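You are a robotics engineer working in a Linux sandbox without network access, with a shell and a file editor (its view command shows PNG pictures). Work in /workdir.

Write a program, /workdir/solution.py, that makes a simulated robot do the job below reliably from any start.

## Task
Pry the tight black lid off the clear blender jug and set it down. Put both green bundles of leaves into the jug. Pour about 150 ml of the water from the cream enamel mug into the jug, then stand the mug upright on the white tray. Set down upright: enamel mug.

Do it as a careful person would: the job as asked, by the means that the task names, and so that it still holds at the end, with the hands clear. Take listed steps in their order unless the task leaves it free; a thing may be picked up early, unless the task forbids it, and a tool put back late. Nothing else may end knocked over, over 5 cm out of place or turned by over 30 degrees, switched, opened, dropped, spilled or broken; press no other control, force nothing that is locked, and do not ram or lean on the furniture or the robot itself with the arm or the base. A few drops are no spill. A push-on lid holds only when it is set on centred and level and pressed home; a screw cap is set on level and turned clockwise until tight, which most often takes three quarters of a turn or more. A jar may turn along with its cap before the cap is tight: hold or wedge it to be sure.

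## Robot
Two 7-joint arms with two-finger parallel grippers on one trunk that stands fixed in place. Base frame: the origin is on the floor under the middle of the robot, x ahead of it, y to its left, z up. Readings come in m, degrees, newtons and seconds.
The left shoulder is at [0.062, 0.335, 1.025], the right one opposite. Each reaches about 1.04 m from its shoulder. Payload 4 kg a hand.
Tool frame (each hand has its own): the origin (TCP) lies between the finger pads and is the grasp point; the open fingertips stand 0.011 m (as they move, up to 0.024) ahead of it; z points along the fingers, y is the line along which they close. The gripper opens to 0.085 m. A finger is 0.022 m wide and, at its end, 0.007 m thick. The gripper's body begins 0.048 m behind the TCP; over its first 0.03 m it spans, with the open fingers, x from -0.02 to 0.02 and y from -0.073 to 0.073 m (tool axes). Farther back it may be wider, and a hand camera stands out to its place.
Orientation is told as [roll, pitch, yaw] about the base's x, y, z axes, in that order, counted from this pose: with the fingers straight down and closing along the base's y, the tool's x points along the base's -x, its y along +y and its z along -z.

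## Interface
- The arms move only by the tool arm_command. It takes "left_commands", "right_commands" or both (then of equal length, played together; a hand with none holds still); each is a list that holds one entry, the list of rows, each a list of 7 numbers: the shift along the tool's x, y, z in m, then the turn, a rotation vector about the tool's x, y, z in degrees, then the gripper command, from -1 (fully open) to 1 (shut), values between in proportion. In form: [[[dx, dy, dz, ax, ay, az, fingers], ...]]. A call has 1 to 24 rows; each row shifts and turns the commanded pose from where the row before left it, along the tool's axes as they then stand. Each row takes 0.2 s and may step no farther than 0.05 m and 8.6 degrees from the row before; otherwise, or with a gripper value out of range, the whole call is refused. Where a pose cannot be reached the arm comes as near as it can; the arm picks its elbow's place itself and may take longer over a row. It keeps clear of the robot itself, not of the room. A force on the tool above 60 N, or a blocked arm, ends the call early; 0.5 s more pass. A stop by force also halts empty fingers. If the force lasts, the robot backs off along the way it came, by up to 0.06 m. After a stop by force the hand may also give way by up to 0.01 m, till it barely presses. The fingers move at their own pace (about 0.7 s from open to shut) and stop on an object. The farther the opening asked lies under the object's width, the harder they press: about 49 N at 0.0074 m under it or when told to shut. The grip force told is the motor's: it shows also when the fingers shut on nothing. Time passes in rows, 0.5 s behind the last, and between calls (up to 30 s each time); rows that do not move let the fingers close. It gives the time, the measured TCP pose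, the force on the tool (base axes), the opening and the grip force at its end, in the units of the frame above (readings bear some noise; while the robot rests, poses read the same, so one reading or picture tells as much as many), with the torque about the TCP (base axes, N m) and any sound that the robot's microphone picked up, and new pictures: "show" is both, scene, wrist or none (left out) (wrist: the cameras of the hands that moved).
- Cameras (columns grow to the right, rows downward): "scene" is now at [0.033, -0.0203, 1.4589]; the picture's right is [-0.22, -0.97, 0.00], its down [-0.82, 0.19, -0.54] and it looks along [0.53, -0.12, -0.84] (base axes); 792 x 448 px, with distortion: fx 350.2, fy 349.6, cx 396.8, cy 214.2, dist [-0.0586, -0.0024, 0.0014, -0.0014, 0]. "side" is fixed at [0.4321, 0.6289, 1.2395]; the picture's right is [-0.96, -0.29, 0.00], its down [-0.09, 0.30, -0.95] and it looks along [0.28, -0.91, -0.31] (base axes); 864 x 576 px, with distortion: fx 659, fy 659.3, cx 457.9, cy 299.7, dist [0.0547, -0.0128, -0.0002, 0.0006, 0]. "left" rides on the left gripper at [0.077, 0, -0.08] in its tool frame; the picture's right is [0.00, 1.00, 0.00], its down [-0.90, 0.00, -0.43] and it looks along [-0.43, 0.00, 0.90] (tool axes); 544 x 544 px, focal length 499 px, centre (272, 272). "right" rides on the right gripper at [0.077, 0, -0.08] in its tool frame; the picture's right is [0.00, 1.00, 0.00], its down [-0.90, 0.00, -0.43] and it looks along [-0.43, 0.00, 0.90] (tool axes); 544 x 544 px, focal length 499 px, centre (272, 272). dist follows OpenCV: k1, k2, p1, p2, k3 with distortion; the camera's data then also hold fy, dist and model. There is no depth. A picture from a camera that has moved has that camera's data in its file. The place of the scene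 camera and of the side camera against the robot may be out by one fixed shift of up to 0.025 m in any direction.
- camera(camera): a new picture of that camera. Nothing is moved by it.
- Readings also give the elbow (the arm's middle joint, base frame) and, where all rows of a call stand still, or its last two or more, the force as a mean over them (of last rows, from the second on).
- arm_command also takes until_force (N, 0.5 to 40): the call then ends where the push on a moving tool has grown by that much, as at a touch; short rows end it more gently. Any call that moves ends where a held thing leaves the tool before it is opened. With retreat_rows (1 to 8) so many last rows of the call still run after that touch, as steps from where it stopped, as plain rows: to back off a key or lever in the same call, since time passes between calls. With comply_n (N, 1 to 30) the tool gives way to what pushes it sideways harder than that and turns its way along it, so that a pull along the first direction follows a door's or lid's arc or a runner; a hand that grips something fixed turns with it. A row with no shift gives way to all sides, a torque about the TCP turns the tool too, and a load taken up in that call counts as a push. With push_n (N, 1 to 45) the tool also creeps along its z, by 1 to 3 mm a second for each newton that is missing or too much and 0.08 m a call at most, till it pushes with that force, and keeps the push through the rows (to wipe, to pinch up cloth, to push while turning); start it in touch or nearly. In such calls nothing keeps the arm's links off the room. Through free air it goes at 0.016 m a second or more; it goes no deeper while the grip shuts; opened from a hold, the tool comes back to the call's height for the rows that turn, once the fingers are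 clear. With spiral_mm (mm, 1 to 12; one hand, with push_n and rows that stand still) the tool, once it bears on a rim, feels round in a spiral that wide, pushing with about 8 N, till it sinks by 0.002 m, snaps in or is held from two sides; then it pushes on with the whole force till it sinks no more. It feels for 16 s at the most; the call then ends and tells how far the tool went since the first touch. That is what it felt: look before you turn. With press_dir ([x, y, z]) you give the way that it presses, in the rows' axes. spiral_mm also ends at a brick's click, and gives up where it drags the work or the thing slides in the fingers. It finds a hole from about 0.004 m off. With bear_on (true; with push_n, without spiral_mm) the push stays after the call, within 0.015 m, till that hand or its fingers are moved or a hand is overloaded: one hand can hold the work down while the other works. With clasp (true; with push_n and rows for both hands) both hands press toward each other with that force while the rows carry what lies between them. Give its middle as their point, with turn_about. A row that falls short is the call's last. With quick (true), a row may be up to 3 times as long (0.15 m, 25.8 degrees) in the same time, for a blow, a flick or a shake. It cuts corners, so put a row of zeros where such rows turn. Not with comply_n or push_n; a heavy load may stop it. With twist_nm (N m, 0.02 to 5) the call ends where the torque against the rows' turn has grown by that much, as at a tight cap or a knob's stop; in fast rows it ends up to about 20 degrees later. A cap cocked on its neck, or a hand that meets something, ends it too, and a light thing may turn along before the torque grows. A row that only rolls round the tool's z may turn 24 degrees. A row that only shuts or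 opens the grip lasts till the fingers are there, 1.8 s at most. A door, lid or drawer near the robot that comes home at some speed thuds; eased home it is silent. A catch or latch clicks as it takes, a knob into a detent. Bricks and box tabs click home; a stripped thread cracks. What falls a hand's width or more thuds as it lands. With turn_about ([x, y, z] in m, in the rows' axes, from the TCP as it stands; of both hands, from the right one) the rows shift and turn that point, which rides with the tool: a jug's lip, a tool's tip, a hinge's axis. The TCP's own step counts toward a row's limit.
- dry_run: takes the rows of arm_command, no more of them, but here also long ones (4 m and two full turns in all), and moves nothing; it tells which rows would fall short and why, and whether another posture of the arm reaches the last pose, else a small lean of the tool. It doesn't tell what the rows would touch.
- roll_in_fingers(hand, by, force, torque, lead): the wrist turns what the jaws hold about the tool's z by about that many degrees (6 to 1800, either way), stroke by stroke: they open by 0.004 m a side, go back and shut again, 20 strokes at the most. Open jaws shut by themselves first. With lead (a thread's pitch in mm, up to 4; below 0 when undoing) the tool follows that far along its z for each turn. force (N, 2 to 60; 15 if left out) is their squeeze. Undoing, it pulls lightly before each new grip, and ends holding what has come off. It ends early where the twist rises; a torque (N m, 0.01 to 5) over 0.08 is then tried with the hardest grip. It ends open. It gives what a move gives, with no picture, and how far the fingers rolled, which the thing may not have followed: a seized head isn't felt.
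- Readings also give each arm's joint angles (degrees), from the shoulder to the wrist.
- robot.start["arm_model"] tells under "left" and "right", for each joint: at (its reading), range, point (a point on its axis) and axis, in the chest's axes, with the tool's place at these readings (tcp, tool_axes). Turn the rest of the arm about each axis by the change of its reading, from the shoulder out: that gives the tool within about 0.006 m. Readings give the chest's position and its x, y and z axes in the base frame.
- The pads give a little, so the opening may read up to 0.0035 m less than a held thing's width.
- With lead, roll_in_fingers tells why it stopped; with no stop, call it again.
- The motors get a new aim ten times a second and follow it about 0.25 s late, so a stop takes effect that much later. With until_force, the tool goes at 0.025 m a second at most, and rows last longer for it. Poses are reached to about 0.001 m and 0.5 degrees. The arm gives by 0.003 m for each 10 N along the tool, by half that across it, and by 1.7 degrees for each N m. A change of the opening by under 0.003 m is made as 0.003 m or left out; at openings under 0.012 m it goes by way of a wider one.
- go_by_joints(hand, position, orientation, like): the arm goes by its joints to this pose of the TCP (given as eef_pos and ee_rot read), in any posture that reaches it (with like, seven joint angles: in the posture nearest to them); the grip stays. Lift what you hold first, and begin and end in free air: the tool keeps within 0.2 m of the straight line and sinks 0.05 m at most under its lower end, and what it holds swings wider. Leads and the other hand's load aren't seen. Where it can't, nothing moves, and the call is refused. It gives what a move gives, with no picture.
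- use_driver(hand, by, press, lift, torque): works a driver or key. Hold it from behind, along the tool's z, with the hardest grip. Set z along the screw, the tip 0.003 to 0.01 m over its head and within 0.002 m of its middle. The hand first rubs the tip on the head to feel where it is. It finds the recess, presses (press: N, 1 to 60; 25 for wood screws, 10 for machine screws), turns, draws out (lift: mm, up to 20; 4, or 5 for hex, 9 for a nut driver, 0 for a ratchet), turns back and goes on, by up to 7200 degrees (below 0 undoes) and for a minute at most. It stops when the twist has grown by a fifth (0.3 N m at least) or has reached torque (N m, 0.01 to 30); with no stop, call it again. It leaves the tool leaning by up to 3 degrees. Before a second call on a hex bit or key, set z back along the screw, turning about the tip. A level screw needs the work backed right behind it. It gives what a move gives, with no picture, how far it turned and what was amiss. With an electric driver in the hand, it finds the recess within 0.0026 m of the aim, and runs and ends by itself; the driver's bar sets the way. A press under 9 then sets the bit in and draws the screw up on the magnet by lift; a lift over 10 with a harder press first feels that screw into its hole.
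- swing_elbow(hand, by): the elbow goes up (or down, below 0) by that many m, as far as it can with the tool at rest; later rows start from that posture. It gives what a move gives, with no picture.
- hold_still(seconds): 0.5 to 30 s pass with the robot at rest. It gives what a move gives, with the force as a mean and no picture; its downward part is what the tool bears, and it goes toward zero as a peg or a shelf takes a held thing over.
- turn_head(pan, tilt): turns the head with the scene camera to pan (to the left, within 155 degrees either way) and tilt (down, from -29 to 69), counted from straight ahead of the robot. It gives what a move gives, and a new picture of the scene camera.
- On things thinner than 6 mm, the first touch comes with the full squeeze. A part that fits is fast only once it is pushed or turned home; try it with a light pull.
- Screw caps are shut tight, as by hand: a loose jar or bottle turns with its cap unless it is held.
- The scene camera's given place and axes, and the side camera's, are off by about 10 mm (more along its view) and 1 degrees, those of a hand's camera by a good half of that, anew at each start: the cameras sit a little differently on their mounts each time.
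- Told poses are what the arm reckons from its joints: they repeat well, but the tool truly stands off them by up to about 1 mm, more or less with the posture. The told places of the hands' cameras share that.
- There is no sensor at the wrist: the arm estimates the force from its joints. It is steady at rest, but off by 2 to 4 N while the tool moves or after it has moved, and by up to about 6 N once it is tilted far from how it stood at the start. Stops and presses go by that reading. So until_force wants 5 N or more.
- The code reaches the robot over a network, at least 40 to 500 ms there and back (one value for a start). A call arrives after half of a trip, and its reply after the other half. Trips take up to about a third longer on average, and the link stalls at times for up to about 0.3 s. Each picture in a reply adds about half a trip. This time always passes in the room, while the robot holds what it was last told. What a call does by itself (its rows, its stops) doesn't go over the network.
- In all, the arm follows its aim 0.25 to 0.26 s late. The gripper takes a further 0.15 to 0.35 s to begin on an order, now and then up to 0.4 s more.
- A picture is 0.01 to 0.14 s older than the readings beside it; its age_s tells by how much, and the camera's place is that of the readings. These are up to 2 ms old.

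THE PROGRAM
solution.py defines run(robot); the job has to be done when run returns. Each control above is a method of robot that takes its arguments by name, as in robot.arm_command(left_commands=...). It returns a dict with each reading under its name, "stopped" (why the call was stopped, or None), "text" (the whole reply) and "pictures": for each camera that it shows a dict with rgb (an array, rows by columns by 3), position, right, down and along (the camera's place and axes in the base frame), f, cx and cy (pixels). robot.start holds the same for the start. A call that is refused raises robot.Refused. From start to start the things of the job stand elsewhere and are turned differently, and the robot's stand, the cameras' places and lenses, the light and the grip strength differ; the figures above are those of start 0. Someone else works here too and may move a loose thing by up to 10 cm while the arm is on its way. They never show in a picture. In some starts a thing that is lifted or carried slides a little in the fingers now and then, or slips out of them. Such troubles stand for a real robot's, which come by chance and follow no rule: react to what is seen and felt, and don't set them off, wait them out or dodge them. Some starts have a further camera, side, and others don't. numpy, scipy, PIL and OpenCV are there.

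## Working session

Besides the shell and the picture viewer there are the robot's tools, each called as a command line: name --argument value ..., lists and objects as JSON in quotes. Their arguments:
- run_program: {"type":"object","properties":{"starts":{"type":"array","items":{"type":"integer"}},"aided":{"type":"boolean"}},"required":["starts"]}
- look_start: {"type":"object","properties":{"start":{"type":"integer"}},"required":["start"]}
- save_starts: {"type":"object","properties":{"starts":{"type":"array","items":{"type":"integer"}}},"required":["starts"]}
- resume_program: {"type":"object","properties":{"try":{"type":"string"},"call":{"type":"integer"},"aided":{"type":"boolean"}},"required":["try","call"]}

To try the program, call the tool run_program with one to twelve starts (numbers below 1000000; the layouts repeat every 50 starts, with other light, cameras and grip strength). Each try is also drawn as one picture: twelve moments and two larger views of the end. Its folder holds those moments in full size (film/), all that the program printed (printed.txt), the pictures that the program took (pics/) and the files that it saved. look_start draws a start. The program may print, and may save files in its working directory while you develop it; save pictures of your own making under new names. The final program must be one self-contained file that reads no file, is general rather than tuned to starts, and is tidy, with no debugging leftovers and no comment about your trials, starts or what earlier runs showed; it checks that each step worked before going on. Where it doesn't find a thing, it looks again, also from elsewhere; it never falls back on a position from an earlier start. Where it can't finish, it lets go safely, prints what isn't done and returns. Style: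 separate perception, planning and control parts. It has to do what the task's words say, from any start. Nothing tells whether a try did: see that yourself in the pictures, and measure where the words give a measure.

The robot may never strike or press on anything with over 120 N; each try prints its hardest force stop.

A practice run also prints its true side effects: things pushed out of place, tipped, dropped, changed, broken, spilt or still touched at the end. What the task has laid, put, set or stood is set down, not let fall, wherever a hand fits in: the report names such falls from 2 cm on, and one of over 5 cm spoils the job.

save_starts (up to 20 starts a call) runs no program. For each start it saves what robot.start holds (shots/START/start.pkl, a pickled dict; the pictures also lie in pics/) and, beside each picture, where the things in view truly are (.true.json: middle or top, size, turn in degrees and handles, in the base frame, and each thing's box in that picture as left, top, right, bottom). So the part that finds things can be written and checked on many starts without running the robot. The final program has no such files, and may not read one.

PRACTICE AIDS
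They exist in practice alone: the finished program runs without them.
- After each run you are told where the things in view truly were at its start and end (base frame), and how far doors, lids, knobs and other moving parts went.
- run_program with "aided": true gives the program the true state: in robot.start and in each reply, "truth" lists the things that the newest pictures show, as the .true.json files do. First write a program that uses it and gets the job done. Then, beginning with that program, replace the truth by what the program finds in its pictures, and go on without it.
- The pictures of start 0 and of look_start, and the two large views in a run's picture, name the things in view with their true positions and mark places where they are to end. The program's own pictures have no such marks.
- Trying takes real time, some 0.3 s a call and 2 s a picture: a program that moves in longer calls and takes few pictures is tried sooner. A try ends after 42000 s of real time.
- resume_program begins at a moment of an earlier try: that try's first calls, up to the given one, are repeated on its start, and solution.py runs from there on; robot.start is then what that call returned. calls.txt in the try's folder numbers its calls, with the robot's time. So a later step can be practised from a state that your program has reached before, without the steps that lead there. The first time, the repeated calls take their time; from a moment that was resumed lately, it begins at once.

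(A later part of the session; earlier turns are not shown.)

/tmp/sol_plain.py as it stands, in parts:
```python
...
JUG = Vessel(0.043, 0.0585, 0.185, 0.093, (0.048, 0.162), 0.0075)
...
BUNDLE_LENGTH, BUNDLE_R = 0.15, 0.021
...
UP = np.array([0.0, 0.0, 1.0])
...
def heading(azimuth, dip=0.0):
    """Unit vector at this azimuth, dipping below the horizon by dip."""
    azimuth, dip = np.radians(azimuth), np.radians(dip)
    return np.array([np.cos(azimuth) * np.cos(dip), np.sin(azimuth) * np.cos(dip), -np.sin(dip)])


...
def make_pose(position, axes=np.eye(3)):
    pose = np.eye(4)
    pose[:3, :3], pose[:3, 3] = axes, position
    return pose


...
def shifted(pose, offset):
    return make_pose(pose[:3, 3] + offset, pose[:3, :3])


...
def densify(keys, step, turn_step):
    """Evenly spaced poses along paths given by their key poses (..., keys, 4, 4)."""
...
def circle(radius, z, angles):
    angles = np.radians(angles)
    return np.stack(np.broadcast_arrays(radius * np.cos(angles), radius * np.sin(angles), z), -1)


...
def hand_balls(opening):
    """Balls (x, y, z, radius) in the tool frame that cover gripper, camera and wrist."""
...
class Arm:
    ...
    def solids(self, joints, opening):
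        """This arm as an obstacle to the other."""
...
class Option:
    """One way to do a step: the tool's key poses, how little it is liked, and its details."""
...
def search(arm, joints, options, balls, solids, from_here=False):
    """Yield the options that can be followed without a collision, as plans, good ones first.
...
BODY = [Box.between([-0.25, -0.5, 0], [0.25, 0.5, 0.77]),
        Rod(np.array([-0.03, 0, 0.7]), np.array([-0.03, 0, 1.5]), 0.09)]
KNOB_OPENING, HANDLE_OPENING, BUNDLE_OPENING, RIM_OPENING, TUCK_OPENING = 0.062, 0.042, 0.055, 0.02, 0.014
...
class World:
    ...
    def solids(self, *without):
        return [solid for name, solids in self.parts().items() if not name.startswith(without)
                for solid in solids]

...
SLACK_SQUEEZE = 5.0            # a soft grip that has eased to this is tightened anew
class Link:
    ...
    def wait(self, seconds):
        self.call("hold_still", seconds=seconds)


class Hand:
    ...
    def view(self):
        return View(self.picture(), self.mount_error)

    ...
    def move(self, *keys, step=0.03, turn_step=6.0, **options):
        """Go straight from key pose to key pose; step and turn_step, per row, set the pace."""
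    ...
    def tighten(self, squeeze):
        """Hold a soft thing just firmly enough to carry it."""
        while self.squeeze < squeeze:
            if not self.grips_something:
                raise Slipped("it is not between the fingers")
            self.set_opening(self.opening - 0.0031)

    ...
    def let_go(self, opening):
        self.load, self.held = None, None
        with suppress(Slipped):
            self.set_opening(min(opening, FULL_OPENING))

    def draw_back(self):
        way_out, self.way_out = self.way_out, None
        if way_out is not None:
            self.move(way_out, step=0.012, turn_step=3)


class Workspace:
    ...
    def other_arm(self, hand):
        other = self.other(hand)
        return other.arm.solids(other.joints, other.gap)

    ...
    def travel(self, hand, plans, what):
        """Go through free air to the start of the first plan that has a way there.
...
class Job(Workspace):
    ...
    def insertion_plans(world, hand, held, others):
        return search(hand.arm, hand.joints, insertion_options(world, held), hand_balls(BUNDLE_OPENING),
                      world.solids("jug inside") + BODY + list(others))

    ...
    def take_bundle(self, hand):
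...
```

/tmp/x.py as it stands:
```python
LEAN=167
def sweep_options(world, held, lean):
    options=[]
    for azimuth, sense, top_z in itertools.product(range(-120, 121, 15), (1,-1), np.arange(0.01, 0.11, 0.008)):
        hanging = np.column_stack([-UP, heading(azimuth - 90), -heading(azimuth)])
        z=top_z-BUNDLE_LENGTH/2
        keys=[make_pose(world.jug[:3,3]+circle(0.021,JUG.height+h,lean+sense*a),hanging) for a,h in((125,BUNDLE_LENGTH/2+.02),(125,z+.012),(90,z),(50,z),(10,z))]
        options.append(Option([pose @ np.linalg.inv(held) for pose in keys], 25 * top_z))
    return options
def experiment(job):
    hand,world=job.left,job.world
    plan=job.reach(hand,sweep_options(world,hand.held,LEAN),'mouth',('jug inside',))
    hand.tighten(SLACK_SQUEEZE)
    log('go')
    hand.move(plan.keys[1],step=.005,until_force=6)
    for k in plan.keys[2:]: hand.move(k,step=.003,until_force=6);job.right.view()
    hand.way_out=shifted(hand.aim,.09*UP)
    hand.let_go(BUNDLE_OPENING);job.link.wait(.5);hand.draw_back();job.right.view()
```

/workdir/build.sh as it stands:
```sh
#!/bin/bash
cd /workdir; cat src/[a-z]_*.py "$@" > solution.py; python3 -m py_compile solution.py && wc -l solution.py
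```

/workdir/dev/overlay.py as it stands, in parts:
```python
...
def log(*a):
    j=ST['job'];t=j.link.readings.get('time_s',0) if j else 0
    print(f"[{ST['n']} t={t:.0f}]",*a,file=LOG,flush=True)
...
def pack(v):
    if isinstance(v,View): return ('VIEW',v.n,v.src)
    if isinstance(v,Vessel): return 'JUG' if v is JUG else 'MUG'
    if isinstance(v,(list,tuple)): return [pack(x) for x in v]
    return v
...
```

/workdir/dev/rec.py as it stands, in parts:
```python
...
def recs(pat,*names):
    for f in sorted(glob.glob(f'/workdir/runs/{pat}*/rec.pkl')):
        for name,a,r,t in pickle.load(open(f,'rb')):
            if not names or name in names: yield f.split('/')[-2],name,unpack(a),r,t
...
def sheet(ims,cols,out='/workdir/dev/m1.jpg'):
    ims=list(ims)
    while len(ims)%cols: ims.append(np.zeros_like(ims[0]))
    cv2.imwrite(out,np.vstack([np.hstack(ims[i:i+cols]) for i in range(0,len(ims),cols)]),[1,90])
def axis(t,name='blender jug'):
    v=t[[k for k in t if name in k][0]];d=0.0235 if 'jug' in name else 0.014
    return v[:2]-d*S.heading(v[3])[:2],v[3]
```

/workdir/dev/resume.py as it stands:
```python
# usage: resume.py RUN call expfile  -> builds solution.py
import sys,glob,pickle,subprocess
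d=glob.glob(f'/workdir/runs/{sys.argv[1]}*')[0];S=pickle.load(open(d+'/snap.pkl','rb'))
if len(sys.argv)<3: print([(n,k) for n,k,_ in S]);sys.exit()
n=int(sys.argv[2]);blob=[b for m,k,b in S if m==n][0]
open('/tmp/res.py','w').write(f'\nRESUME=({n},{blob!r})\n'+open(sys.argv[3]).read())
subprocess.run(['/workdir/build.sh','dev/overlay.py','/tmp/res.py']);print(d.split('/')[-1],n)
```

```bash
cd /workdir; cat dev/overlay.py dev/rec.py dev/lg.sh dev/views.py dev/leaves.py; cat dev/mock.py
```

```text
# ---------------- development overlay ----------------
import pickle,time,warnings,sys,traceback
warnings.simplefilter('ignore')
np.set_printoptions(precision=4,suppress=True,linewidth=200)
LOG=open('log.txt','w');REC=[];TRUTH={};ST={'n':0,'job':None,'cpu':time.process_time()}
def log(*a):
    j=ST['job'];t=j.link.readings.get('time_s',0) if j else 0
    print(f"[{ST['n']} t={t:.0f}]",*a,file=LOG,flush=True)
def short(v):
    if isinstance(v,View): return f'view{v.n}'
    if isinstance(v,np.ndarray) and v.shape==(4,4):
        z=v[:3,2];return f'P({v[0,3]:.3f},{v[1,3]:.3f},{v[2,3]:.3f} x@{azimuth_of(v[:3,0]):.0f} z@{azimuth_of(z):.0f}/{-np.degrees(np.arcsin(z[2])):.0f})'
    if isinstance(v,np.ndarray): return str(v) if v.size<10 else f'arr{v.shape}'
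    if isinstance(v,(list,tuple)): return '['+', '.join(short(x) for x in v[:6])+']'
    if isinstance(v,(float,np.floating)): return f'{v:.4g}'
    if isinstance(v,Vessel): return 'JUG' if v is JUG else 'MUG'
    if isinstance(v,Pour): return f'pour az{v.azimuth} pt{v.point}'
    if isinstance(v,Plan): return f'plan c={v.cost:.2f} {short(v.keys)} q={v.first.round()} {short(v.detail) if not isinstance(v.detail,list) else ""}'
    if isinstance(v,Hand): return v.side
    return str(v)[:60]
def note(o):
    out=[];nb=0
    for t in o.get('truth') or []:
        k=t['name']
        if not any(w in k for w in('blender jug','blender lid','bundle','enamel','draining')): continue
        v=np.array([*t.get('centre',t.get('top')),t.get('yaw',0),t.get('tilt',0)],float)
        if 'draining' in k: v[2]=0
        if 'bundle' in k:
            seen=TRUTH.setdefault('bundles',[])
            if not any(np.abs(v[:3]-s[:3]).max()<0.004 for s in seen): out.append(f'bundle {v}');seen.append(v)
            continue
        if k not in TRUTH or np.abs((TRUTH[k]-v)*[1,1,1,.001,.001]).max()>0.0025: out.append(f'{k} {v}');TRUTH[k]=v
    if out: log('   TRUTH',*out)
_call=Link.call
def call(self,name,**a):
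    try: r=_call(self,name,**a)
    except Refused as e:
        h=a.get('hand');log('    REFUSED',e,h and self.readings[h+'_joint angles'],h and np.round(a['like']),h and self.readings[h+'_eef_pos'],h and np.round(a['position'],3));raise
    ST['n']+=1;note(r)
    if name=='arm_command':
        s='left' if 'left_commands' in a else 'right';rows=a[s+'_commands'][0]
        if ST.get('verbose',1): log('    ',s[0],len(rows),'p',np.array(r[s+'_eef_pos']),'F',r[s+'_ft_force'],'open %.4f'%((1-rows[-1][6])/2*.085),'gap',r[s+'_finger_gap'],r[s+'_grip_force'],r['stopped'] or '',r.get('heard') or '')
    elif r.get('stopped') or r.get('heard'): log('    ',name,r.get('stopped'),r.get('heard'))
    return r
Link.call=call
_vinit=View.__init__
def vinit(self,picture,mount_error=np.eye(4)):
    _vinit(self,picture,mount_error);self.n=ST['n']
    self.src=(dict(picture,rgb=cv2.imencode('.png',np.asarray(picture['rgb']))[1]),mount_error)
View.__init__=vinit
def pack(v):
    if isinstance(v,View): return ('VIEW',v.n,v.src)
    if isinstance(v,Vessel): return 'JUG' if v is JUG else 'MUG'
    if isinstance(v,(list,tuple)): return [pack(x) for x in v]
    return v
def spy(name):
    f=globals()[name]
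    def g(*a,**k):
        r=f(*a,**k);log('  ',name,short(a[:3]),'->',short(r));REC.append((name,pack(a),pack(r),{k:np.copy(v) for k,v in TRUTH.items()}));return r
    globals()[name]=g
for _n in 'find_counter_front find_oven_side find_tray find_box spot_mug find_rim find_lid find_handle find_bundles find_leaves fit_held_mug find_water'.split(): spy(_n)
SNAP=[]
def snapshot(job,name):
    import copy
    hands={h.side:({k:v for k,v in h.__dict__.items() if k not in('link','arm')},h.arm.__dict__) for h in(job.left,job.right)}
    rest={k:v for k,v in job.__dict__.items() if k not in('link','left','right','world')}
    if rest.get('watch'): rest['watch']=(rest['watch'][0].side,*rest['watch'][1:])
    SNAP.append((ST['n'],name,pickle.dumps((hands,job.world.__dict__,rest,TRUTH))))
def restore(robot,blob):
    hands,world,rest,truth=pickle.loads(blob);TRUTH.update(truth)
    job=Job.__new__(Job);job.link=Link(robot);job.__dict__.update(rest);job.world=World();job.world.__dict__.update(world)
    for side,(d,arm) in hands.items():
        h=Hand.__new__(Hand);h.__dict__.update(d);h.link=job.link;h.arm=Arm.__new__(Arm);h.arm.__dict__.update(arm);setattr(job,side,h)
    if job.watch: job.watch=(getattr(job,job.watch[0]),*job.watch[1:])
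    ST['job']=job;return job
def spym(cls,name,enter=False):
    f=getattr(cls,name)
    def g(self,*a,**k):
        if enter: log('==',name);snapshot(self,name)
        c=time.process_time();r=f(self,*a,**k)
        if not enter: log(' ',name,short([x for x in a if isinstance(x,(str,Hand,np.ndarray))]),'->',short(r),'cpu %.1f'%(time.process_time()-c))
        return r
    g.__name__=name;setattr(cls,name,g)
for _n in 'survey pry_lid set_lid_down load_bundle pour_water stand_mug return_jug recover carry_jug take_bundle take_mug insert_bundle put_back tip_mug'.split(): spym(Job,_n,True)
for _n in 'travel workable measure_water'.split(): spym(Job,_n)
_reach=Job.reach
def reach(self,hand,options,what,without=(),from_here=False):
    r=_reach(self,hand,options,what,without,from_here)
    if from_here: log('  reach',what,short(r))
    return r
Job.reach=reach
_jinit=Job.__init__
def jinit(self,robot):
    _jinit(self,robot);ST['job']=self;note(robot.start)
Job.__init__=jinit
_print=print
def print(*a,**k):
    e=sys.exc_info()[1]
    if e is not None and not isinstance(e,Failed) and 'file' not in k: log(traceback.format_exc())
    if 'file' not in k: log('PRINT',*a);_print(f"[{ST['n']}]",*a)
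    else: _print(*a,**k)
_run=run
def run(robot):
    try:
        if 'RESUME' in globals():
            ST['n']=RESUME[0];experiment(restore(robot,RESUME[1]))
        else: _run(robot)
    except Exception: print('CRASH')
    pickle.dump(REC,open('rec.pkl','wb'));pickle.dump(SNAP,open('snap.pkl','wb'));log('cpu total',time.process_time()-ST['cpu'])
import pickle,glob,cv2,numpy as np,sys,importlib.util,warnings
warnings.simplefilter('ignore')
np.set_printoptions(precision=4,suppress=True,linewidth=200)
def load_sol():
    src=''.join(open(f).read() for f in sorted(glob.glob('/workdir/src/[a-z]_*.py')))
    open('/tmp/sol_plain.py','w').write(src)
    sp=importlib.util.spec_from_file_location('sol_plain','/tmp/sol_plain.py');m=importlib.util.module_from_spec(sp);sys.modules['sol_plain']=m;sp.loader.exec_module(m);return m
S=load_sol()
def unpack(v):
    if isinstance(v,tuple) and len(v)==3 and isinstance(v[0],str) and v[0]=='VIEW':
        p,me=v[2];p=dict(p,rgb=cv2.imdecode(p['rgb'],1));w=S.View(p,me);w.n=v[1];w.raw=p['rgb'];return w
    if isinstance(v,str) and v in('JUG','MUG'): return getattr(S,v)
    if isinstance(v,list): return [unpack(x) for x in v]
    return v
def recs(pat,*names):
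    for f in sorted(glob.glob(f'/workdir/runs/{pat}*/rec.pkl')):
        for name,a,r,t in pickle.load(open(f,'rb')):
            if not names or name in names: yield f.split('/')[-2],name,unpack(a),r,t
def crop(view,pts,size=260,margin=20,draw=(),gain=1):
    px=view.project(np.asarray(pts));lo,hi=px.min(0)-margin,px.max(0)+margin;c=(lo+hi)/2;s=size/(hi-lo).max()
    M=np.array([[s,0,size/2-s*c[0]],[0,s,size/2-s*c[1]]])
    im=cv2.warpAffine(np.clip(view.raw*float(gain),0,255).astype(np.uint8)[...,::-1].copy(),M,(size,size),flags=cv2.INTER_CUBIC)
    for P,col in draw:
        for p in view.project(np.asarray(P)): 
            q=M@[*p,1];cv2.circle(im,(int(round(q[0])),int(round(q[1]))),1,col,-1)
    cv2.putText(im,str(view.n),(2,12),0,.45,(0,255,255),1);return im
def sheet(ims,cols,out='/workdir/dev/m1.jpg'):
    ims=list(ims)
    while len(ims)%cols: ims.append(np.zeros_like(ims[0]))
    cv2.imwrite(out,np.vstack([np.hstack(ims[i:i+cols]) for i in range(0,len(ims),cols)]),[1,90])
def axis(t,name='blender jug'):
    v=t[[k for k in t if name in k][0]];d=0.0235 if 'jug' in name else 0.014
    return v[:2]-d*S.heading(v[3])[:2],v[3]
#!/bin/bash
# usage: lg.sh rundir from to [v]
f=$(ls -d /workdir/runs/$1* | head -1)/log.txt
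awk -v a=$2 -v b=$3 '{n=substr($1,2)+0; if(n>=a&&n<=b) print}' $f | { if [ -z "$4" ]; then grep -vE '\] +[lr] [0-9]+ p '; else cat; fi; } | sed -E 's/ +/ /g; s/0\.([0-9])/.\1/g' | cut -c1-${W:-230}
# usage: views.py RUN n,n,.. cols size -> the views with my call numbers
import sys;sys.path.insert(0,'/workdir/dev')
from rec import *
want=[int(x) for x in sys.argv[2].split(',')];got={}
def walk(a):
    if isinstance(a,S.View): got.setdefault(a.n,a)
    elif isinstance(a,list): [walk(x) for x in a]
for run,name,a,r,t in recs(sys.argv[1]): walk(a)
ims=[];size=int(sys.argv[4])
for n in want:
    if n not in got: print('no',n,sorted(got));continue
    im=cv2.resize(np.clip(got[n].raw*min(2,220/np.percentile(got[n].raw,97)),0,255).astype(np.uint8)[...,::-1].copy(),(size,size),interpolation=cv2.INTER_AREA);cv2.putText(im,str(n),(3,16),0,.6,(0,255,255),2);ims.append(im)
sheet(ims,int(sys.argv[3]))
import sys;sys.path.insert(0,'/workdir/dev')
from rec import *
ims=[];seen=set()
for pat in sys.argv[1].split(','):
  for run,name,a,r,t in recs(pat,'find_leaves'):
    if len(a)==2: a=[*a[0],a[1]]
    if len(r)==0 or (run,len(r)//200) in seen: continue
    seen.add((run,len(r)//200))
    jug=a[2];r=S.find_leaves(*a) if len(sys.argv)>2 else r
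    P=S.transform(jug,r)
    c=np.vstack([S.circle(S.JUG.rim_r,z,np.arange(0,360,30))+jug[:3,3] for z in(0.185,0.22,0.1)])
    print(run,a[0].n,len(r),(r[:,2]<.172).sum(),'z',r[:,2].max().round(3) if len(r) else 0)
    for v in a[:2]:
        ims.append(crop(v,c,250,5))
    ims.append(crop(a[1],c,250,5,[(P[::3],(0,0,255))]))
sheet(ims,6)
import os;os.environ['OMP_NUM_THREADS']=os.environ['OPENBLAS_NUM_THREADS']='1'
import pickle,sys,time,copy,numpy as np,traceback
sys.path.insert(0,'/workdir/dev')
from rec import S
from scipy.spatial.transform import Rotation as R
LAY=pickle.load(open('/workdir/dev/layouts.pkl','rb'))
def variant(n):
    L=copy.deepcopy(LAY[n%30])
    if n<30: return L
    r=np.random.default_rng(n)
    for _ in range(200):
        M=copy.deepcopy(L);f=M['front']
        M['jug']=(r.uniform(f+.06,f+.28),max(L['jug'][1]+r.uniform(-.04,.04),M['side']+.075),r.uniform(-180,180))
        M['mug']=(r.uniform(f+.04,f+.33),L['mug'][1]+r.uniform(-.04,.04),r.choice([0,r.uniform(-180,180)]))
        t=np.array(L['tray']);d=np.array([r.uniform(f+.14,f+.28)-t[0],r.uniform(-.04,.04),r.uniform(-12,12)+r.choice([0,180])]);M['tray']=tuple(t+d)
        T=S.turn(S.UP,d[2])[:2,:2];M['bundles']=[(*(t[:2]+d[:2]+T@(np.array(b[:2])-t[:2])),b[2]+d[2]) for b in L['bundles']]
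        w=S.World();fill(w,M)
        ok=S.clearance_along(w.jug[None],S.JUG_BALLS+[0,0,.001,0],w.solids('jug','counter'))>0.004 and w.inside_tray(w.jug[:3,3])<-.05 and w.inside_tray(w.mug[:3,3])<-.05 and S.clearance_along(w.mug[None],S.MUG_BALLS,w.solids('mug','counter'))>0.006
        if ok and all(f+.03<b[0]<f+.39 for b in M['bundles']): return M
    return L
def fill(w,L):
    sp=lambda v,z:S.standing_pose(np.array([v[0],v[1],z]),v[2] if len(v)>2 else 0)
    w.front,w.oven_side=L['front'],L['side'];w.jug=sp(L['jug'],.76);w.mug=sp(L['mug'],.76);w.tray=sp(L['tray'],.764);w.box=sp(L['box'],.76)
    w.bundles=[sp(b,.785) for b in L['bundles']];w.surveyed=True
class Robot:
    class Refused(Exception): pass
    def __init__(s,L):
        s.start=dict(L['start']);s.r=dict(s.start);s.arm={k:S.Arm(s.r['arm_model'][k],np.array(s.r['chest position'])) for k in('left','right')}
        s.q={k:np.array(s.r[k+'_joint angles'],float) for k in s.arm};s.T=0;s.calls=0
        for k in s.arm: s.put(k,s.arm[k].forward(s.q[k])[2])
        s.start=dict(s.r)
    def put(s,k,P):
        s.r[k+'_eef_pos']=P[:3,3].copy();s.r[k+'_ee_rot']=R.from_matrix(P[:3,:3]@S.Hand.LEVEL_DOWN).as_euler('xyz',degrees=True);s.r[k+'_joint angles']=s.q[k].copy();setattr(s,k,P)
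    def reply(s,**k): s.calls+=1;return dict(s.r,stopped=None,pictures={'left':0,'right':0,'scene':0},**k)
    def arm_command(s,left_commands=None,right_commands=None,**o):
        k='left' if left_commands else 'right';P=getattr(s,k);bad={}
        for row in (left_commands or right_commands)[0]:
            assert np.linalg.norm(row[:3])<=.05 and np.linalg.norm(row[3:6])<=8.6
            P=P@S.make_pose(row[:3],R.from_rotvec(row[3:6],degrees=True).as_matrix());s.T+=.2
            if np.any(row[:6]):
                s.q[k],e=s.arm[k].converge(s.q[k],P,4)
                if e>.003 or s.arm[k].slack(s.q[k])<-3: bad={'out of reach':1}
        s.r[k+'_finger_gap']=max((1-row[6])/2*.085,s.r.get(k+'_width',0));s.r[k+'_grip_force']=10*(s.r[k+'_finger_gap']>(1-row[6])/2*.085+1e-6);s.put(k,P);s.T+=.7;return s.reply(**bad)
    def go_by_joints(s,hand,position,orientation,like):
        P=S.make_pose(position,R.from_euler('xyz',orientation,degrees=True).as_matrix()@S.Hand.LEVEL_DOWN)
        q,e=s.arm[hand].converge(np.array(like),P,4);s.T+=1+np.abs(q-s.q[hand]).max()/25;s.q[hand]=q;s.put(hand,P);return s.reply()
    def camera(s,camera): return s.reply()
    def turn_head(s,**k): return s.reply()
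    def hold_still(s,seconds): s.T+=seconds;return s.reply()
G={}
S.View=lambda *a:None
S.Job.calibrate=lambda s,h:s.park(h)
def locate_room(s):
    s.overview();w=s.world;fill(w,G['L']);w.surveyed=False
    s.look(s.right,np.array([w.front+.25,w.oven_side+.2,.76]),(0.58,0.64),(55,60),-15);s.look(s.left,S.at_height(w.box[:3,3],.83),(0.45,0.5),(70,60,50))
S.Job.locate_room=locate_room
S.Job.sight_jug=lambda s,v,near,span,**k:near
S.Job.sight_tray=lambda s,v,near:s.world.tray
S.Job.sight_bundles=lambda s,v,near,half:list(s.world.bundles)
S.find_handle=lambda ves,si:(S.azimuth_of((G['job'].world.jug if ves is S.JUG else G['job'].world.mug)[:3,0]),1)
S.find_rim=lambda v,ves,near,span:(near,1)
S.find_lid=lambda v,near,span:(near,1)
S.fit_held_mug=lambda v,e:(e,1)
S.find_water=lambda v,m:(G["ml"],m,1)
def leaves(a,b,jug):
    out=[np.zeros((0,3))]
    for p in G['in']:
        g=S.grid(S.ticks(p[0],.02,.004),S.ticks(p[1],.02,.004),S.ticks(.14,.036,.004));out.append(g[np.hypot(g[:,0]-p[0],g[:,1]-p[1])<.022])
    return np.vstack(out)
S.find_leaves=leaves
def grip(h,width):
    h.link.robot.r[h.side+'_width']=width;h.set_opening(max(width-.004,0))
S.Hand.shut_on=lambda h,load,pose,width,press=0:(grip(h,max(width,.006)),h.take(load,pose))
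S.Hand.close_gently=lambda h,*a:grip(h,.04)
S.Hand.pull_up=lambda h,l:(h.move(S.shifted(h.aim,.015*S.UP)),True)[1]
S.Hand.lower_to_touch=lambda h,d:h.move(S.shifted(h.aim,-d*S.UP))
_lg=S.Hand.let_go
def let_go(h,o):
    w=G['job'].world
    if h.load=='bundle' and h.pose[2,3]>.88: G['in'].append((np.linalg.inv(w.jug)@h.pose@h.held)[:3,3]);G['log'].append('top%.0f'%(1000*(G['in'][-1][2]+.075-.185)))
    h.link.robot.r[h.side+'_width']=0;_lg(h,o)
S.Hand.let_go=let_go
_tm=S.Job.tip_mug
def tip(s,pour,amount,tilt):
    _tm(s,pour,amount,tilt);G['ml']=S.water_kept(tilt-2)
    if 'pour' not in G: G['pour']=1;G['log'].append('mug dip%.0f q1=%.0f'%(np.degrees(np.arccos(s.left.held[0,2])),s.left.joints[0]));G['log'].append('pour lip%.0f h%.0f'%(S.wrap(pour.azimuth-S.azimuth_of(np.cross(S.UP,s.left.pose[:3,1]))),1000*(pour.point[2]-s.world.jug[2,3]-.185)))
S.Job.tip_mug=tip
_cj=S.Job.carry_jug
def cj(s,t):
    a=s.world.jug;_cj(s,t);b=s.world.jug;G['log'].append('carry(%.2f,%.2f%s %.2f/%.0f)'%(b[0,3],b[1,3],' TRAY'*bool(b[2,3]>.761),*S.separation(a,b)))
S.Job.carry_jug=cj
_tb=S.Job.take_bundle
def tb(s,h):
    _tb(s,h);o=h.origin;G['log'].append('%s dip%.0f%s roll%.0f'%(h.side[0],np.degrees(np.arccos(h.held[2,0])),'f'*bool(o[2,0]<-.05),np.degrees(np.arcsin(abs(o[2,1])))))
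S.Job.take_bundle=tb
_ji=S.Job.__init__
def ji(s,r): _ji(s,r);G['job']=s
S.Job.__init__=ji
S.print=lambda *a:G['log'].append('<'+' '.join(map(str,a))+'>') if not a[0].startswith(('Poured','All')) else 0
_at=S.Job.attempt
S.Job.attempt=lambda s,step,tries=1:_at(s,step,1)
def one(n):
    G.clear();G.update(L=variant(n),log=[],ml=178+(n*37)%35,**{'in':[]});r=Robot(G['L']);t=time.process_time()
    try: S.run(r)
    except Exception: G['log'].append(traceback.format_exc()[-600:])
    w=G['job'].world
    if w.lid is not None and w.lid[2,3]>.761: G['log'].append('LIDONTRAY')
    return f"{n} T{r.T:.0f} cpu{time.process_time()-t:.0f} "+' '.join(G['log'])
if __name__=='__main__':
    from multiprocessing import Pool
    ns=eval(sys.argv[1])
    with Pool(int(os.environ.get("P",2))) as p:
        for line in p.imap(one,ns): print(line.replace('0.','.'),flush=True)
```

```bash
cd /workdir; python3 dev/leaves.py 029_start15,029_start2,029_start0,029_start18 | head -20; W=200 bash dev/lg.sh 029_start15 128 160
```

```text
029_start15 119 2498 2498 z 0.169
029_start15 152 8010 5439 z 0.257
029_start15 180 8420 5692 z 0.257
029_start2 133 2876 2875 z 0.173
029_start2 164 6650 4713 z 0.241
029_start2 172 6355 4463 z 0.237
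029_start2 189 6958 4709 z 0.265
029_start0 116 2038 1930 z 0.185
029_start0 146 4496 4355 z 0.181
029_start18 215 2429 2422 z 0.173
029_start18 258 7107 5324 z 0.241
[137 t=284] TRUTH bundle [ .602 -.032 .817 -81. 17. ]
[138 t=286] TRUTH bundle [ .614 -.007 .914 -81. 17. ]
[138 t=286] == insert_bundle
[139 t=289] TRUTH bundle [ .605 -.054 .988 -60. 11. ]
[140 t=294] TRUTH bundle [ .66 -.166 1.051 -14. 66. ]
[141 t=298] TRUTH bundle [ .637 -.192 1.037 -137. 92. ]
[141 t=298] travel [left, the jug's mouth] -> plan c=2.69 [P(.638,-.181,1.066 x@92 z@-91/27), P(.638,-.179,.978 x@92 z@-91/27)] q=[ 22. 50. -0. 56. -67. 64. -86.] None cpu .8
[142 t=298] find_rim [view142, JUG, [ .6304 -.2129 .76 ]] -> [[ .6308 -.2129 .76 ], .4593]
[143 t=302] TRUTH bundle [ .639 -.189 .951 -123. 93. ]
[144 t=304] TRUTH bundle [ .645 -.187 .912 -42. 99. ]
[150 t=320] travel [left, a place to wait] -> plan c=.52 [P(.420,.400,1.120 x@-45 z@-45/50)] q=[-44. 0. 1. 106. -41. 77. 100.] None cpu .0
[151 t=323] travel [right, a place to look from] -> plan c=.56 [P(.602,-.261,1.123 x@60 z@60/64)] q=[ -6. 23. 0. 70. -25. 77. 70.] None cpu .0
[152 t=323] find_rim [view152, JUG, [ .6305 -.2116 .76 ]] -> [[ .6309 -.2119 .76 ], .7255]
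[152 t=323] find_handle [JUG, [[view152, [ .6309 -.2119 .76 ]]]] -> [19, .01804]
[153 t=328] travel [right, a place to look from] -> plan c=.69 [P(.481,-.362,1.097 x@45 z@45/24)] q=[-46. 12. 0. 121. -71. 75. 131.] None cpu .0
[154 t=328] find_rim [view154, JUG, [ .6309 -.2119 .76 ]] -> [[ .6301 -.2123 .76 ], .4666]
[154 t=328] find_leaves [view152, view154, P(.631,-.212,.760 x@171 z@0/-90)] -> arr(8010, 3)
[154 t=328] == pour_water
[156 t=332] travel [left, a place to look from] -> plan c=.49 [P(.628,.281,1.003 x@-75 z@-75/64)] q=[ -9. 34. 0. 73. -28. 72. 93.] None cpu .0
[157 t=332] find_rim [view157, MUG, [.6426 .2268 .76 ]] -> [[.6425 .2284 .76 ], .866]
[157 t=332] find_handle [MUG, [[view157, [.6425 .2284 .76 ]]]] -> [73, .6777]
[157 t=332] workable [P(.631,-.212,.760 x@171 z@0/-90)] -> False cpu 1.4
[157 t=332] workable [P(.631,-.212,.760 x@171 z@0/-90)] -> False cpu 1.4
[157 t=332] workable [P(.600,-.208,.760 x@151 z@0/-90)] -> True cpu 4.3
[157 t=332] == carry_jug
[159 t=347] travel [left, rest] -> plan c=.27 [P(.240,.900,1.080 x@72 z@72/45)] q=[-73. 13. -0. 102. -2. 19. 2.] None cpu .0
```

View /workdir/dev/m1.jpg

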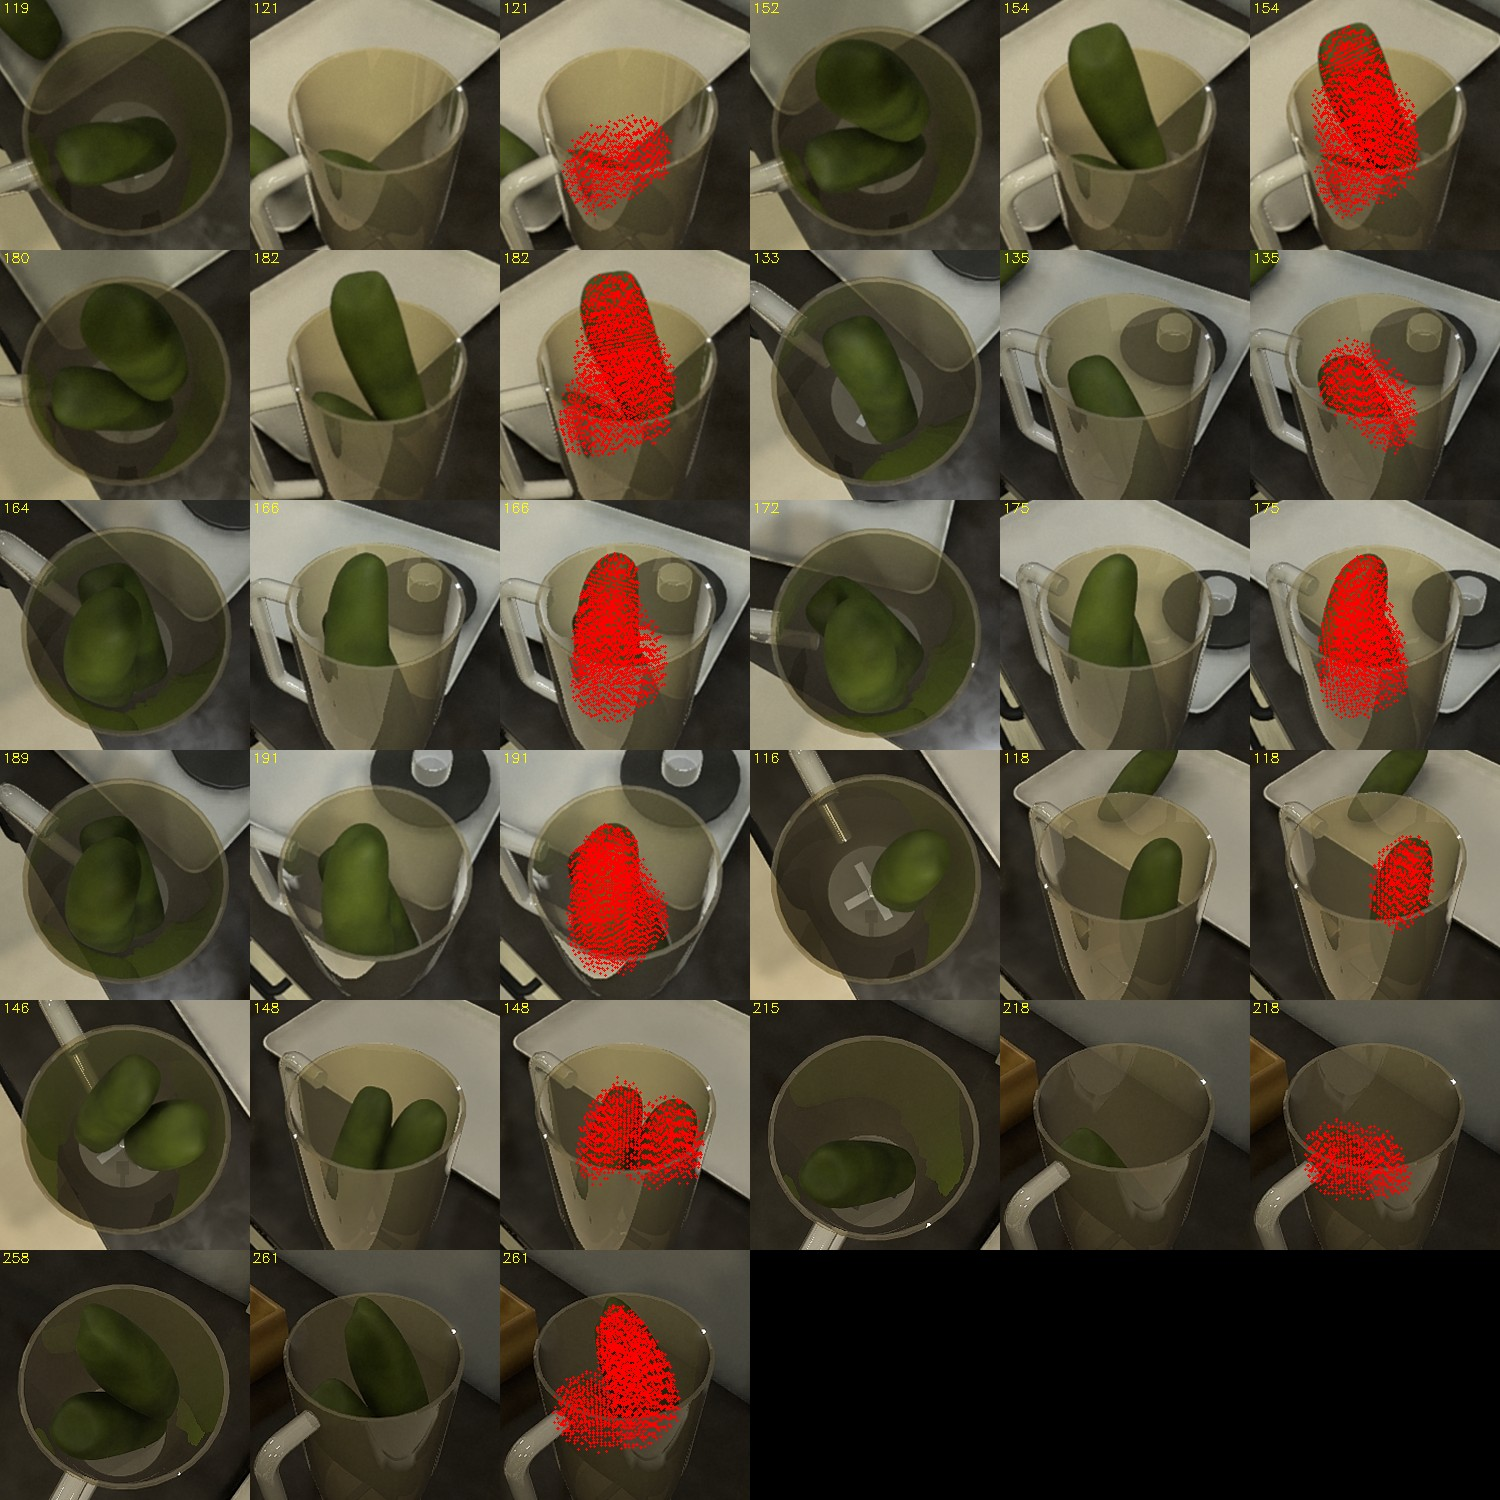

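```bash
cd /workdir; cat > dev/x3.py <<'EOF'

def sweep_options(world, held, lean):
    options=[]
    for azimuth, sense, top_z in itertools.product(range(-120, 121, 15), (1,-1), np.arange(0.01, 0.11, 0.008)):
        hanging = np.column_stack([-UP, heading(azimuth - 90), -heading(azimuth)])
        z=top_z-BUNDLE_LENGTH/2
        keys=[make_pose(world.jug[:3,3]+circle(0.021,JUG.height+h,lean+sense*a),hanging) for a,h in((125,BUNDLE_LENGTH/2+.02),(125,z+.012),(90,z),(50,z),(END,z))]
        options.append(Option([pose @ np.linalg.inv(held) for pose in keys], 25 * top_z,top_z))
    return options
def experiment(job):
    hand,world=job.left,job.world
    plans=search(hand.arm, hand.joints, sweep_options(world,hand.held,LEAN), hand_balls(BUNDLE_OPENING), world.solids("jug inside","jug leaves") + BODY + job.other_arm(hand))
    plan=job.travel(hand,plans,'mouth')
    hand.tighten(SLACK_SQUEEZE)
    log('go')
    hand.move(plan.keys[1],step=.005,until_force=6);v=[job.right.view()]
    for k in plan.keys[2:]: hand.move(k,step=.003,until_force=6);v.append(job.right.view())
    hand.way_out=shifted(hand.aim,.09*UP)
    hand.let_go(BUNDLE_OPENING);job.link.wait(.5);hand.draw_back();v.append(job.right.view())
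    REC.append(('x',pack(v),None,{}))
EOF
(echo "LEAN=167;END=10"; cat dev/x3.py) > /tmp/x.py; python3 dev/resume.py 029_start15 138 /tmp/x.py
```

```text
2406 solution.py
029_start15 138
```

resume_program --try "029_start15" --call 138 --aided true

```text
start 15: the program ran to its end; ended at 311 s after 15 calls; force stops 0; side effects: blender jug was pushed out of place; picture: runs/033_start15/film.png
truly, at the start (base frame, m): blender jug middle [0.692, -0.298, 0.853], turned -109.0 degrees; pandan bundle middle [0.615, -0.027, 0.787], turned -86.0 degrees; pandan bundle middle [0.675, -0.025, 0.783], turned -78.0 degrees; enamel cup middle [0.651, 0.241, 0.805], turned 73.0 degrees; draining tray top [0.752, -0.017, 0.764], turned -86.0 degrees; pandan tea box middle [0.655, -0.565, 1.197], turned 0.0 degrees; oven door middle [0.608, -0.746, 0.981], turned to 0.0 degrees (shut 0.0, open 88.0)
truly, at the end (base frame, m): blender jug middle [0.608, -0.207, 0.853], turned 170.0 degrees; pandan bundle middle [0.649, -0.195, 0.896], turned -63.0 degrees; pandan bundle middle [0.624, -0.214, 0.846], turned -11.0 degrees; enamel cup middle [0.651, 0.241, 0.805], turned 73.0 degrees; draining tray top [0.752, -0.017, 0.764], turned -86.0 degrees; blender rotor middle [0.632, -0.211, 0.783], turned to 1.3 degrees (shut 0.0, open 360.0); pandan tea box middle [0.655, -0.565, 1.197], turned 0.0 degrees; blender lid middle [0.593, -0.394, 0.778], turned 141.0 degrees; draining tray middle [0.752, -0.017, 0.768], turned -86.0 degrees; waffle maker plug middle [0.968, -0.3, 0.901], turned -90.0 degrees; waffle maker socket switch middle [0.97, -0.331, 0.926], turned to -7.0 degrees (shut -7.0, open 7.0); waffle maker cord middle [0.898, -0.469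, 0.942]; oven door middle [0.608, -0.746, 0.981], turned to 0.0 degrees (shut 0.0, open 88.0)
truly, parts that move: oven door turns from 0 (shut) to 88 (open) degrees: 0 at the start, 0 to 0 on the way, 0 at the end; blender rotor turns from 0 (shut) to 360 (open) degrees: 1.1 at the start, 1 to 1.5 on the way, 1.3 at the end; sideboard top drawer slides from 0 (shut) to 280 (open) mm: 0 at the start, 0 to 0 on the way, 0 at the end; waffle maker socket switch turns from -7 (shut) to 7 (open) degrees: -7 at the start, -7 to -7 on the way, -7 at the end; oven socket switch turns from -7 (shut) to 7 (open) degrees: 7 at the start, 7 to 7 on the way, 7 at the end
```

```bash
cd /workdir; W=200 bash dev/lg.sh 033_start15 128 170 v; cat > dev/xv.py <<'EOF'
import sys;sys.path.insert(0,'/workdir/dev')
from rec import *
ims=[]
for run,name,a,r,t in recs(sys.argv[1],'x'):
    c,_=axis(t) if t else (None,0)
    for v in a:
        im=cv2.resize(np.clip(v.raw*min(2,220/np.percentile(v.raw,97)),0,255).astype(np.uint8)[...,::-1][60:480,60:480].copy(),(300,300),interpolation=cv2.INTER_AREA);cv2.putText(im,str(v.n),(3,16),0,.6,(0,255,255),2);ims.append(im)
sheet(ims,5)
EOF
python3 dev/xv.py 033_start15
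```

```text
[139 t=290] TRUTH bundle [ .754 -.097 .977 -83. 50. ]
[140 t=293] TRUTH bundle [ .642 -.179 1.067 -104. 81. ]
[141 t=296] TRUTH bundle [ .645 -.197 1.037 -140. 89. ]
[141 t=296] travel [left, mouth] -> plan c=2.29 [P(.636,-.198,1.067 x@180 z@0/30), P(.636,-.198,.991 x@180 z@0/30), P(.625,-.191,.979 x@180 z@0/30), P(.611,-.193,.979 x@180 z@0/30), P(.601,-.203,.979 
[141 t=296] go
[142 t=300] TRUTH bundle [ .646 -.197 .961 -138. 89. ]
[142 t=300] l 16 p [ .6359 -.1968 .9911] F [-.6, -.4, -.8] open .0416 gap .0445 1.4 
[144 t=302] TRUTH bundle [ .635 -.191 .949 -138. 89. ]
[144 t=302] l 6 p [ .625 -.1907 .9786] F [-2.0, 1.8, -1.8] open .0416 gap .0445 1.3 
[146 t=304] TRUTH bundle [ .622 -.193 .95 -23. 92. ]
[146 t=304] l 5 p [ .6112 -.1929 .9795] F [-1.5, .3, -1.1] open .0416 gap .0445 1.9 
[148 t=305] TRUTH bundle [ .614 -.203 .95 -6. 98. ]
[148 t=305] l 5 p [ .6014 -.2031 .9788] F [-.4, -.2, -2.4] open .0416 gap .0445 9.4 
[150 t=307] TRUTH bundle [ .649 -.195 .896 -63. 105. ]
[150 t=307] l 1 p [ .6007 -.203 .979 ] F [-2.0, -.8, -3.1] open .0550 gap .0558 .0 
[152 t=311] l 8 p [ .6012 -.2031 1.069 ] F [-.8, .0, -2.2] open .0550 gap .0558 .0 
[153 t=311] cpu total 1.717868736
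```

View /workdir/dev/m1.jpg

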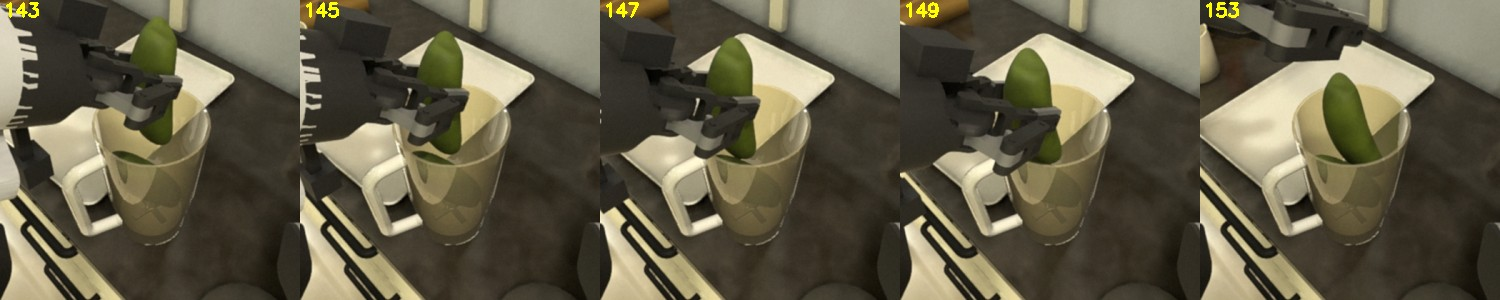

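```bash
cd /workdir; for s in 15 2 18; do python3 dev/resume.py 029_start$s; done; cat > dev/x3.py <<'EOF'

BUNDLE_GRIP=G
_bg=bundle_grips
def bundle_grips(bundle):
    out=[]
    for o in _bg(bundle):
        dip=np.degrees(np.arccos(o.detail[2,0]))
        out.append(Option(o.keys,o.cost-abs(dip-52)/60+(dip-33)/25,o.detail))
    return out
def insertion_options(world, held):
    options=[]
    for azimuth, sense, top_z in itertools.product(range(-120, 121, 15), (1,-1), np.arange(0.002, 0.11, 0.006)):
        hanging = np.column_stack([-UP, heading(azimuth - 90), -heading(azimuth)])
        keys=[make_pose(world.jug[:3,3]+circle(r,JUG.height+h,LEAN+sense*a),hanging) for r,a,h in((.022,A0,BUNDLE_LENGTH/2+.02),(.022,A1,top_z-BUNDLE_LENGTH/2))]
        options.append(Option([pose @ np.linalg.inv(held) for pose in keys], 40 * top_z,top_z))
    return options
def experiment(job):
    hand,world=job.left,job.world
    world.leaves=np.zeros((0,3))
    job.take_bundle(hand)
    plans = job.insertion_plans(world, hand, hand.held, job.other_arm(hand))
    plan = job.travel(hand, plans, "the jug's mouth");above, deep =plan.keys;log('top_z',plan.detail)
    hand.tighten(SLACK_SQUEEZE);v=[job.right.view()]
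    hand.way_out = above
    for k in densify(np.array([above,deep]),.045,8)[1:]:
        hand.move(k, step=0.005, until_force=6);v.append(job.right.view())
    hand.let_go(BUNDLE_OPENING);job.link.wait(.5);hand.draw_back();v.append(job.right.view())
    REC.append(('x',pack(v),None,{}))
EOF
```

```text
[(0, 'survey'), (29, 'pry_lid'), (34, 'carry_jug'), (73, 'set_lid_down'), (90, 'load_bundle'), (93, 'take_bundle'), (105, 'insert_bundle'), (121, 'load_bundle'), (124, 'take_bundle'), (138, 'insert_bundle'), (154, 'pour_water'), (157, 'carry_jug'), (182, 'take_mug'), (198, 'tip_mug'), (206, 'stand_mug'), (218, 'return_jug'), (224, 'carry_jug')]
[(0, 'survey'), (30, 'pry_lid'), (36, 'carry_jug'), (48, 'recover'), (51, 'pry_lid'), (54, 'carry_jug'), (90, 'set_lid_down'), (106, 'load_bundle'), (109, 'take_bundle'), (122, 'insert_bundle'), (135, 'load_bundle'), (138, 'take_bundle'), (151, 'insert_bundle'), (166, 'pour_water'), (169, 'recover'), (170, 'pour_water'), (177, 'recover'), (178, 'pour_water'), (186, 'recover'), (187, 'pour_water'), (193, 'recover'), (194, 'return_jug'), (196, 'carry_jug'), (199, 'recover'), (200, 'return_jug'), (203, 'carry_jug'), (204, 'recover'), (205, 'return_jug'), (208, 'carry_jug'), (209, 'recover'), (210, 'return_jug'), (213, 'carry_jug'), (214, 'recover')]
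[(0, 'survey'), (32, 'pry_lid'), (34, 'carry_jug'), (84, 'recover'), (89, 'pry_lid'), (120, 'recover'), (125, 'pry_lid'), (154, 'set_lid_down'), (176, 'load_bundle'), (183, 'take_bundle'), (197, 'insert_bundle'), (218, 'load_bundle'), (225, 'take_bundle'), (240, 'insert_bundle'), (261, 'pour_water'), (264, 'take_mug'), (280, 'tip_mug'), (288, 'stand_mug'), (300, 'return_jug'), (306, 'carry_jug'), (309, 'recover'), (310, 'return_jug'), (313, 'carry_jug'), (314, 'recover'), (315, 'return_jug'), (318, 'carry_jug'), (319, 'recover'), (320, 'return_jug'), (323, 'carry_jug'), (324, 'recover')]
```

```bash
cd /workdir; (echo "LEAN=167;G=.038;A0=110;A1=70"; cat dev/x3.py) > /tmp/x.py; python3 dev/resume.py 029_start15 124 /tmp/x.py
```

```text
2414 solution.py
029_start15 124
```

resume_program --try "029_start15" --call 124 --aided true

```text
start 15: the program ran to its end; ended at 308 s after 29 calls; force stops 0; side effects: blender jug was pushed out of place; picture: runs/034_start15/film.png
truly, at the start (base frame, m): blender jug middle [0.692, -0.298, 0.853], turned -109.0 degrees; pandan bundle middle [0.615, -0.027, 0.787], turned -86.0 degrees; pandan bundle middle [0.675, -0.025, 0.783], turned -78.0 degrees; enamel cup middle [0.651, 0.241, 0.805], turned 73.0 degrees; draining tray top [0.752, -0.017, 0.764], turned -86.0 degrees; pandan tea box middle [0.655, -0.565, 1.197], turned 0.0 degrees; oven door middle [0.608, -0.746, 0.981], turned to 0.0 degrees (shut 0.0, open 88.0)
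truly, at the end (base frame, m): blender jug middle [0.608, -0.207, 0.853], turned 170.0 degrees; pandan bundle middle [0.644, -0.187, 0.894], turned -47.0 degrees; pandan bundle middle [0.624, -0.214, 0.846], turned -12.0 degrees; enamel cup middle [0.651, 0.241, 0.805], turned 73.0 degrees; draining tray top [0.752, -0.017, 0.764], turned -86.0 degrees; pandan tea box middle [0.655, -0.565, 1.197], turned 0.0 degrees; blender rotor middle [0.632, -0.211, 0.783], turned to 1.4 degrees (shut 0.0, open 360.0); blender lid middle [0.593, -0.394, 0.778], turned 141.0 degrees; draining tray middle [0.752, -0.017, 0.768], turned -86.0 degrees; waffle maker plug middle [0.968, -0.3, 0.901], turned -90.0 degrees; waffle maker socket switch middle [0.97, -0.331, 0.926], turned to -7.0 degrees (shut -7.0, open 7.0); waffle maker cord middle [0.898, -0.469, 0.942]; oven door middle [0.608, -0.746, 0.981], turned to 0.0 degrees (shut 0.0, open 88.0); oven plug middle [0.968, -0.42, 0.901], turned -90.0 degrees
truly, parts that move: oven door turns from 0 (shut) to 88 (open) degrees: 0 at the start, 0 to 0 on the way, 0 at the end; oven heat dial turns from 0 (shut) to 270 (open) degrees: 0 at the start, 0 to 0 on the way, 0 at the end; oven timer turns from 0 (shut) to 270 (open) degrees: 0 at the start, 0 to 0 on the way, 0 at the end; blender rotor turns from 0 (shut) to 360 (open) degrees: -0 at the start, -0 to 1.8 on the way, 1.4 at the end; waffle maker socket switch turns from -7 (shut) to 7 (open) degrees: -7 at the start, -7 to -7 on the way, -7 at the end; oven socket switch turns from -7 (shut) to 7 (open) degrees: 7 at the start, 7 to 7 on the way, 7 at the end; sideboard top drawer slides from 0 (shut) to 280 (open) mm: 0 at the start, 0 to 0 on the way, 0 at the end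; sideboard middle drawer slides from 0 (shut) to 280 (open) mm: 0 at the start, 0 to 0 on the way, 0 at the end
```

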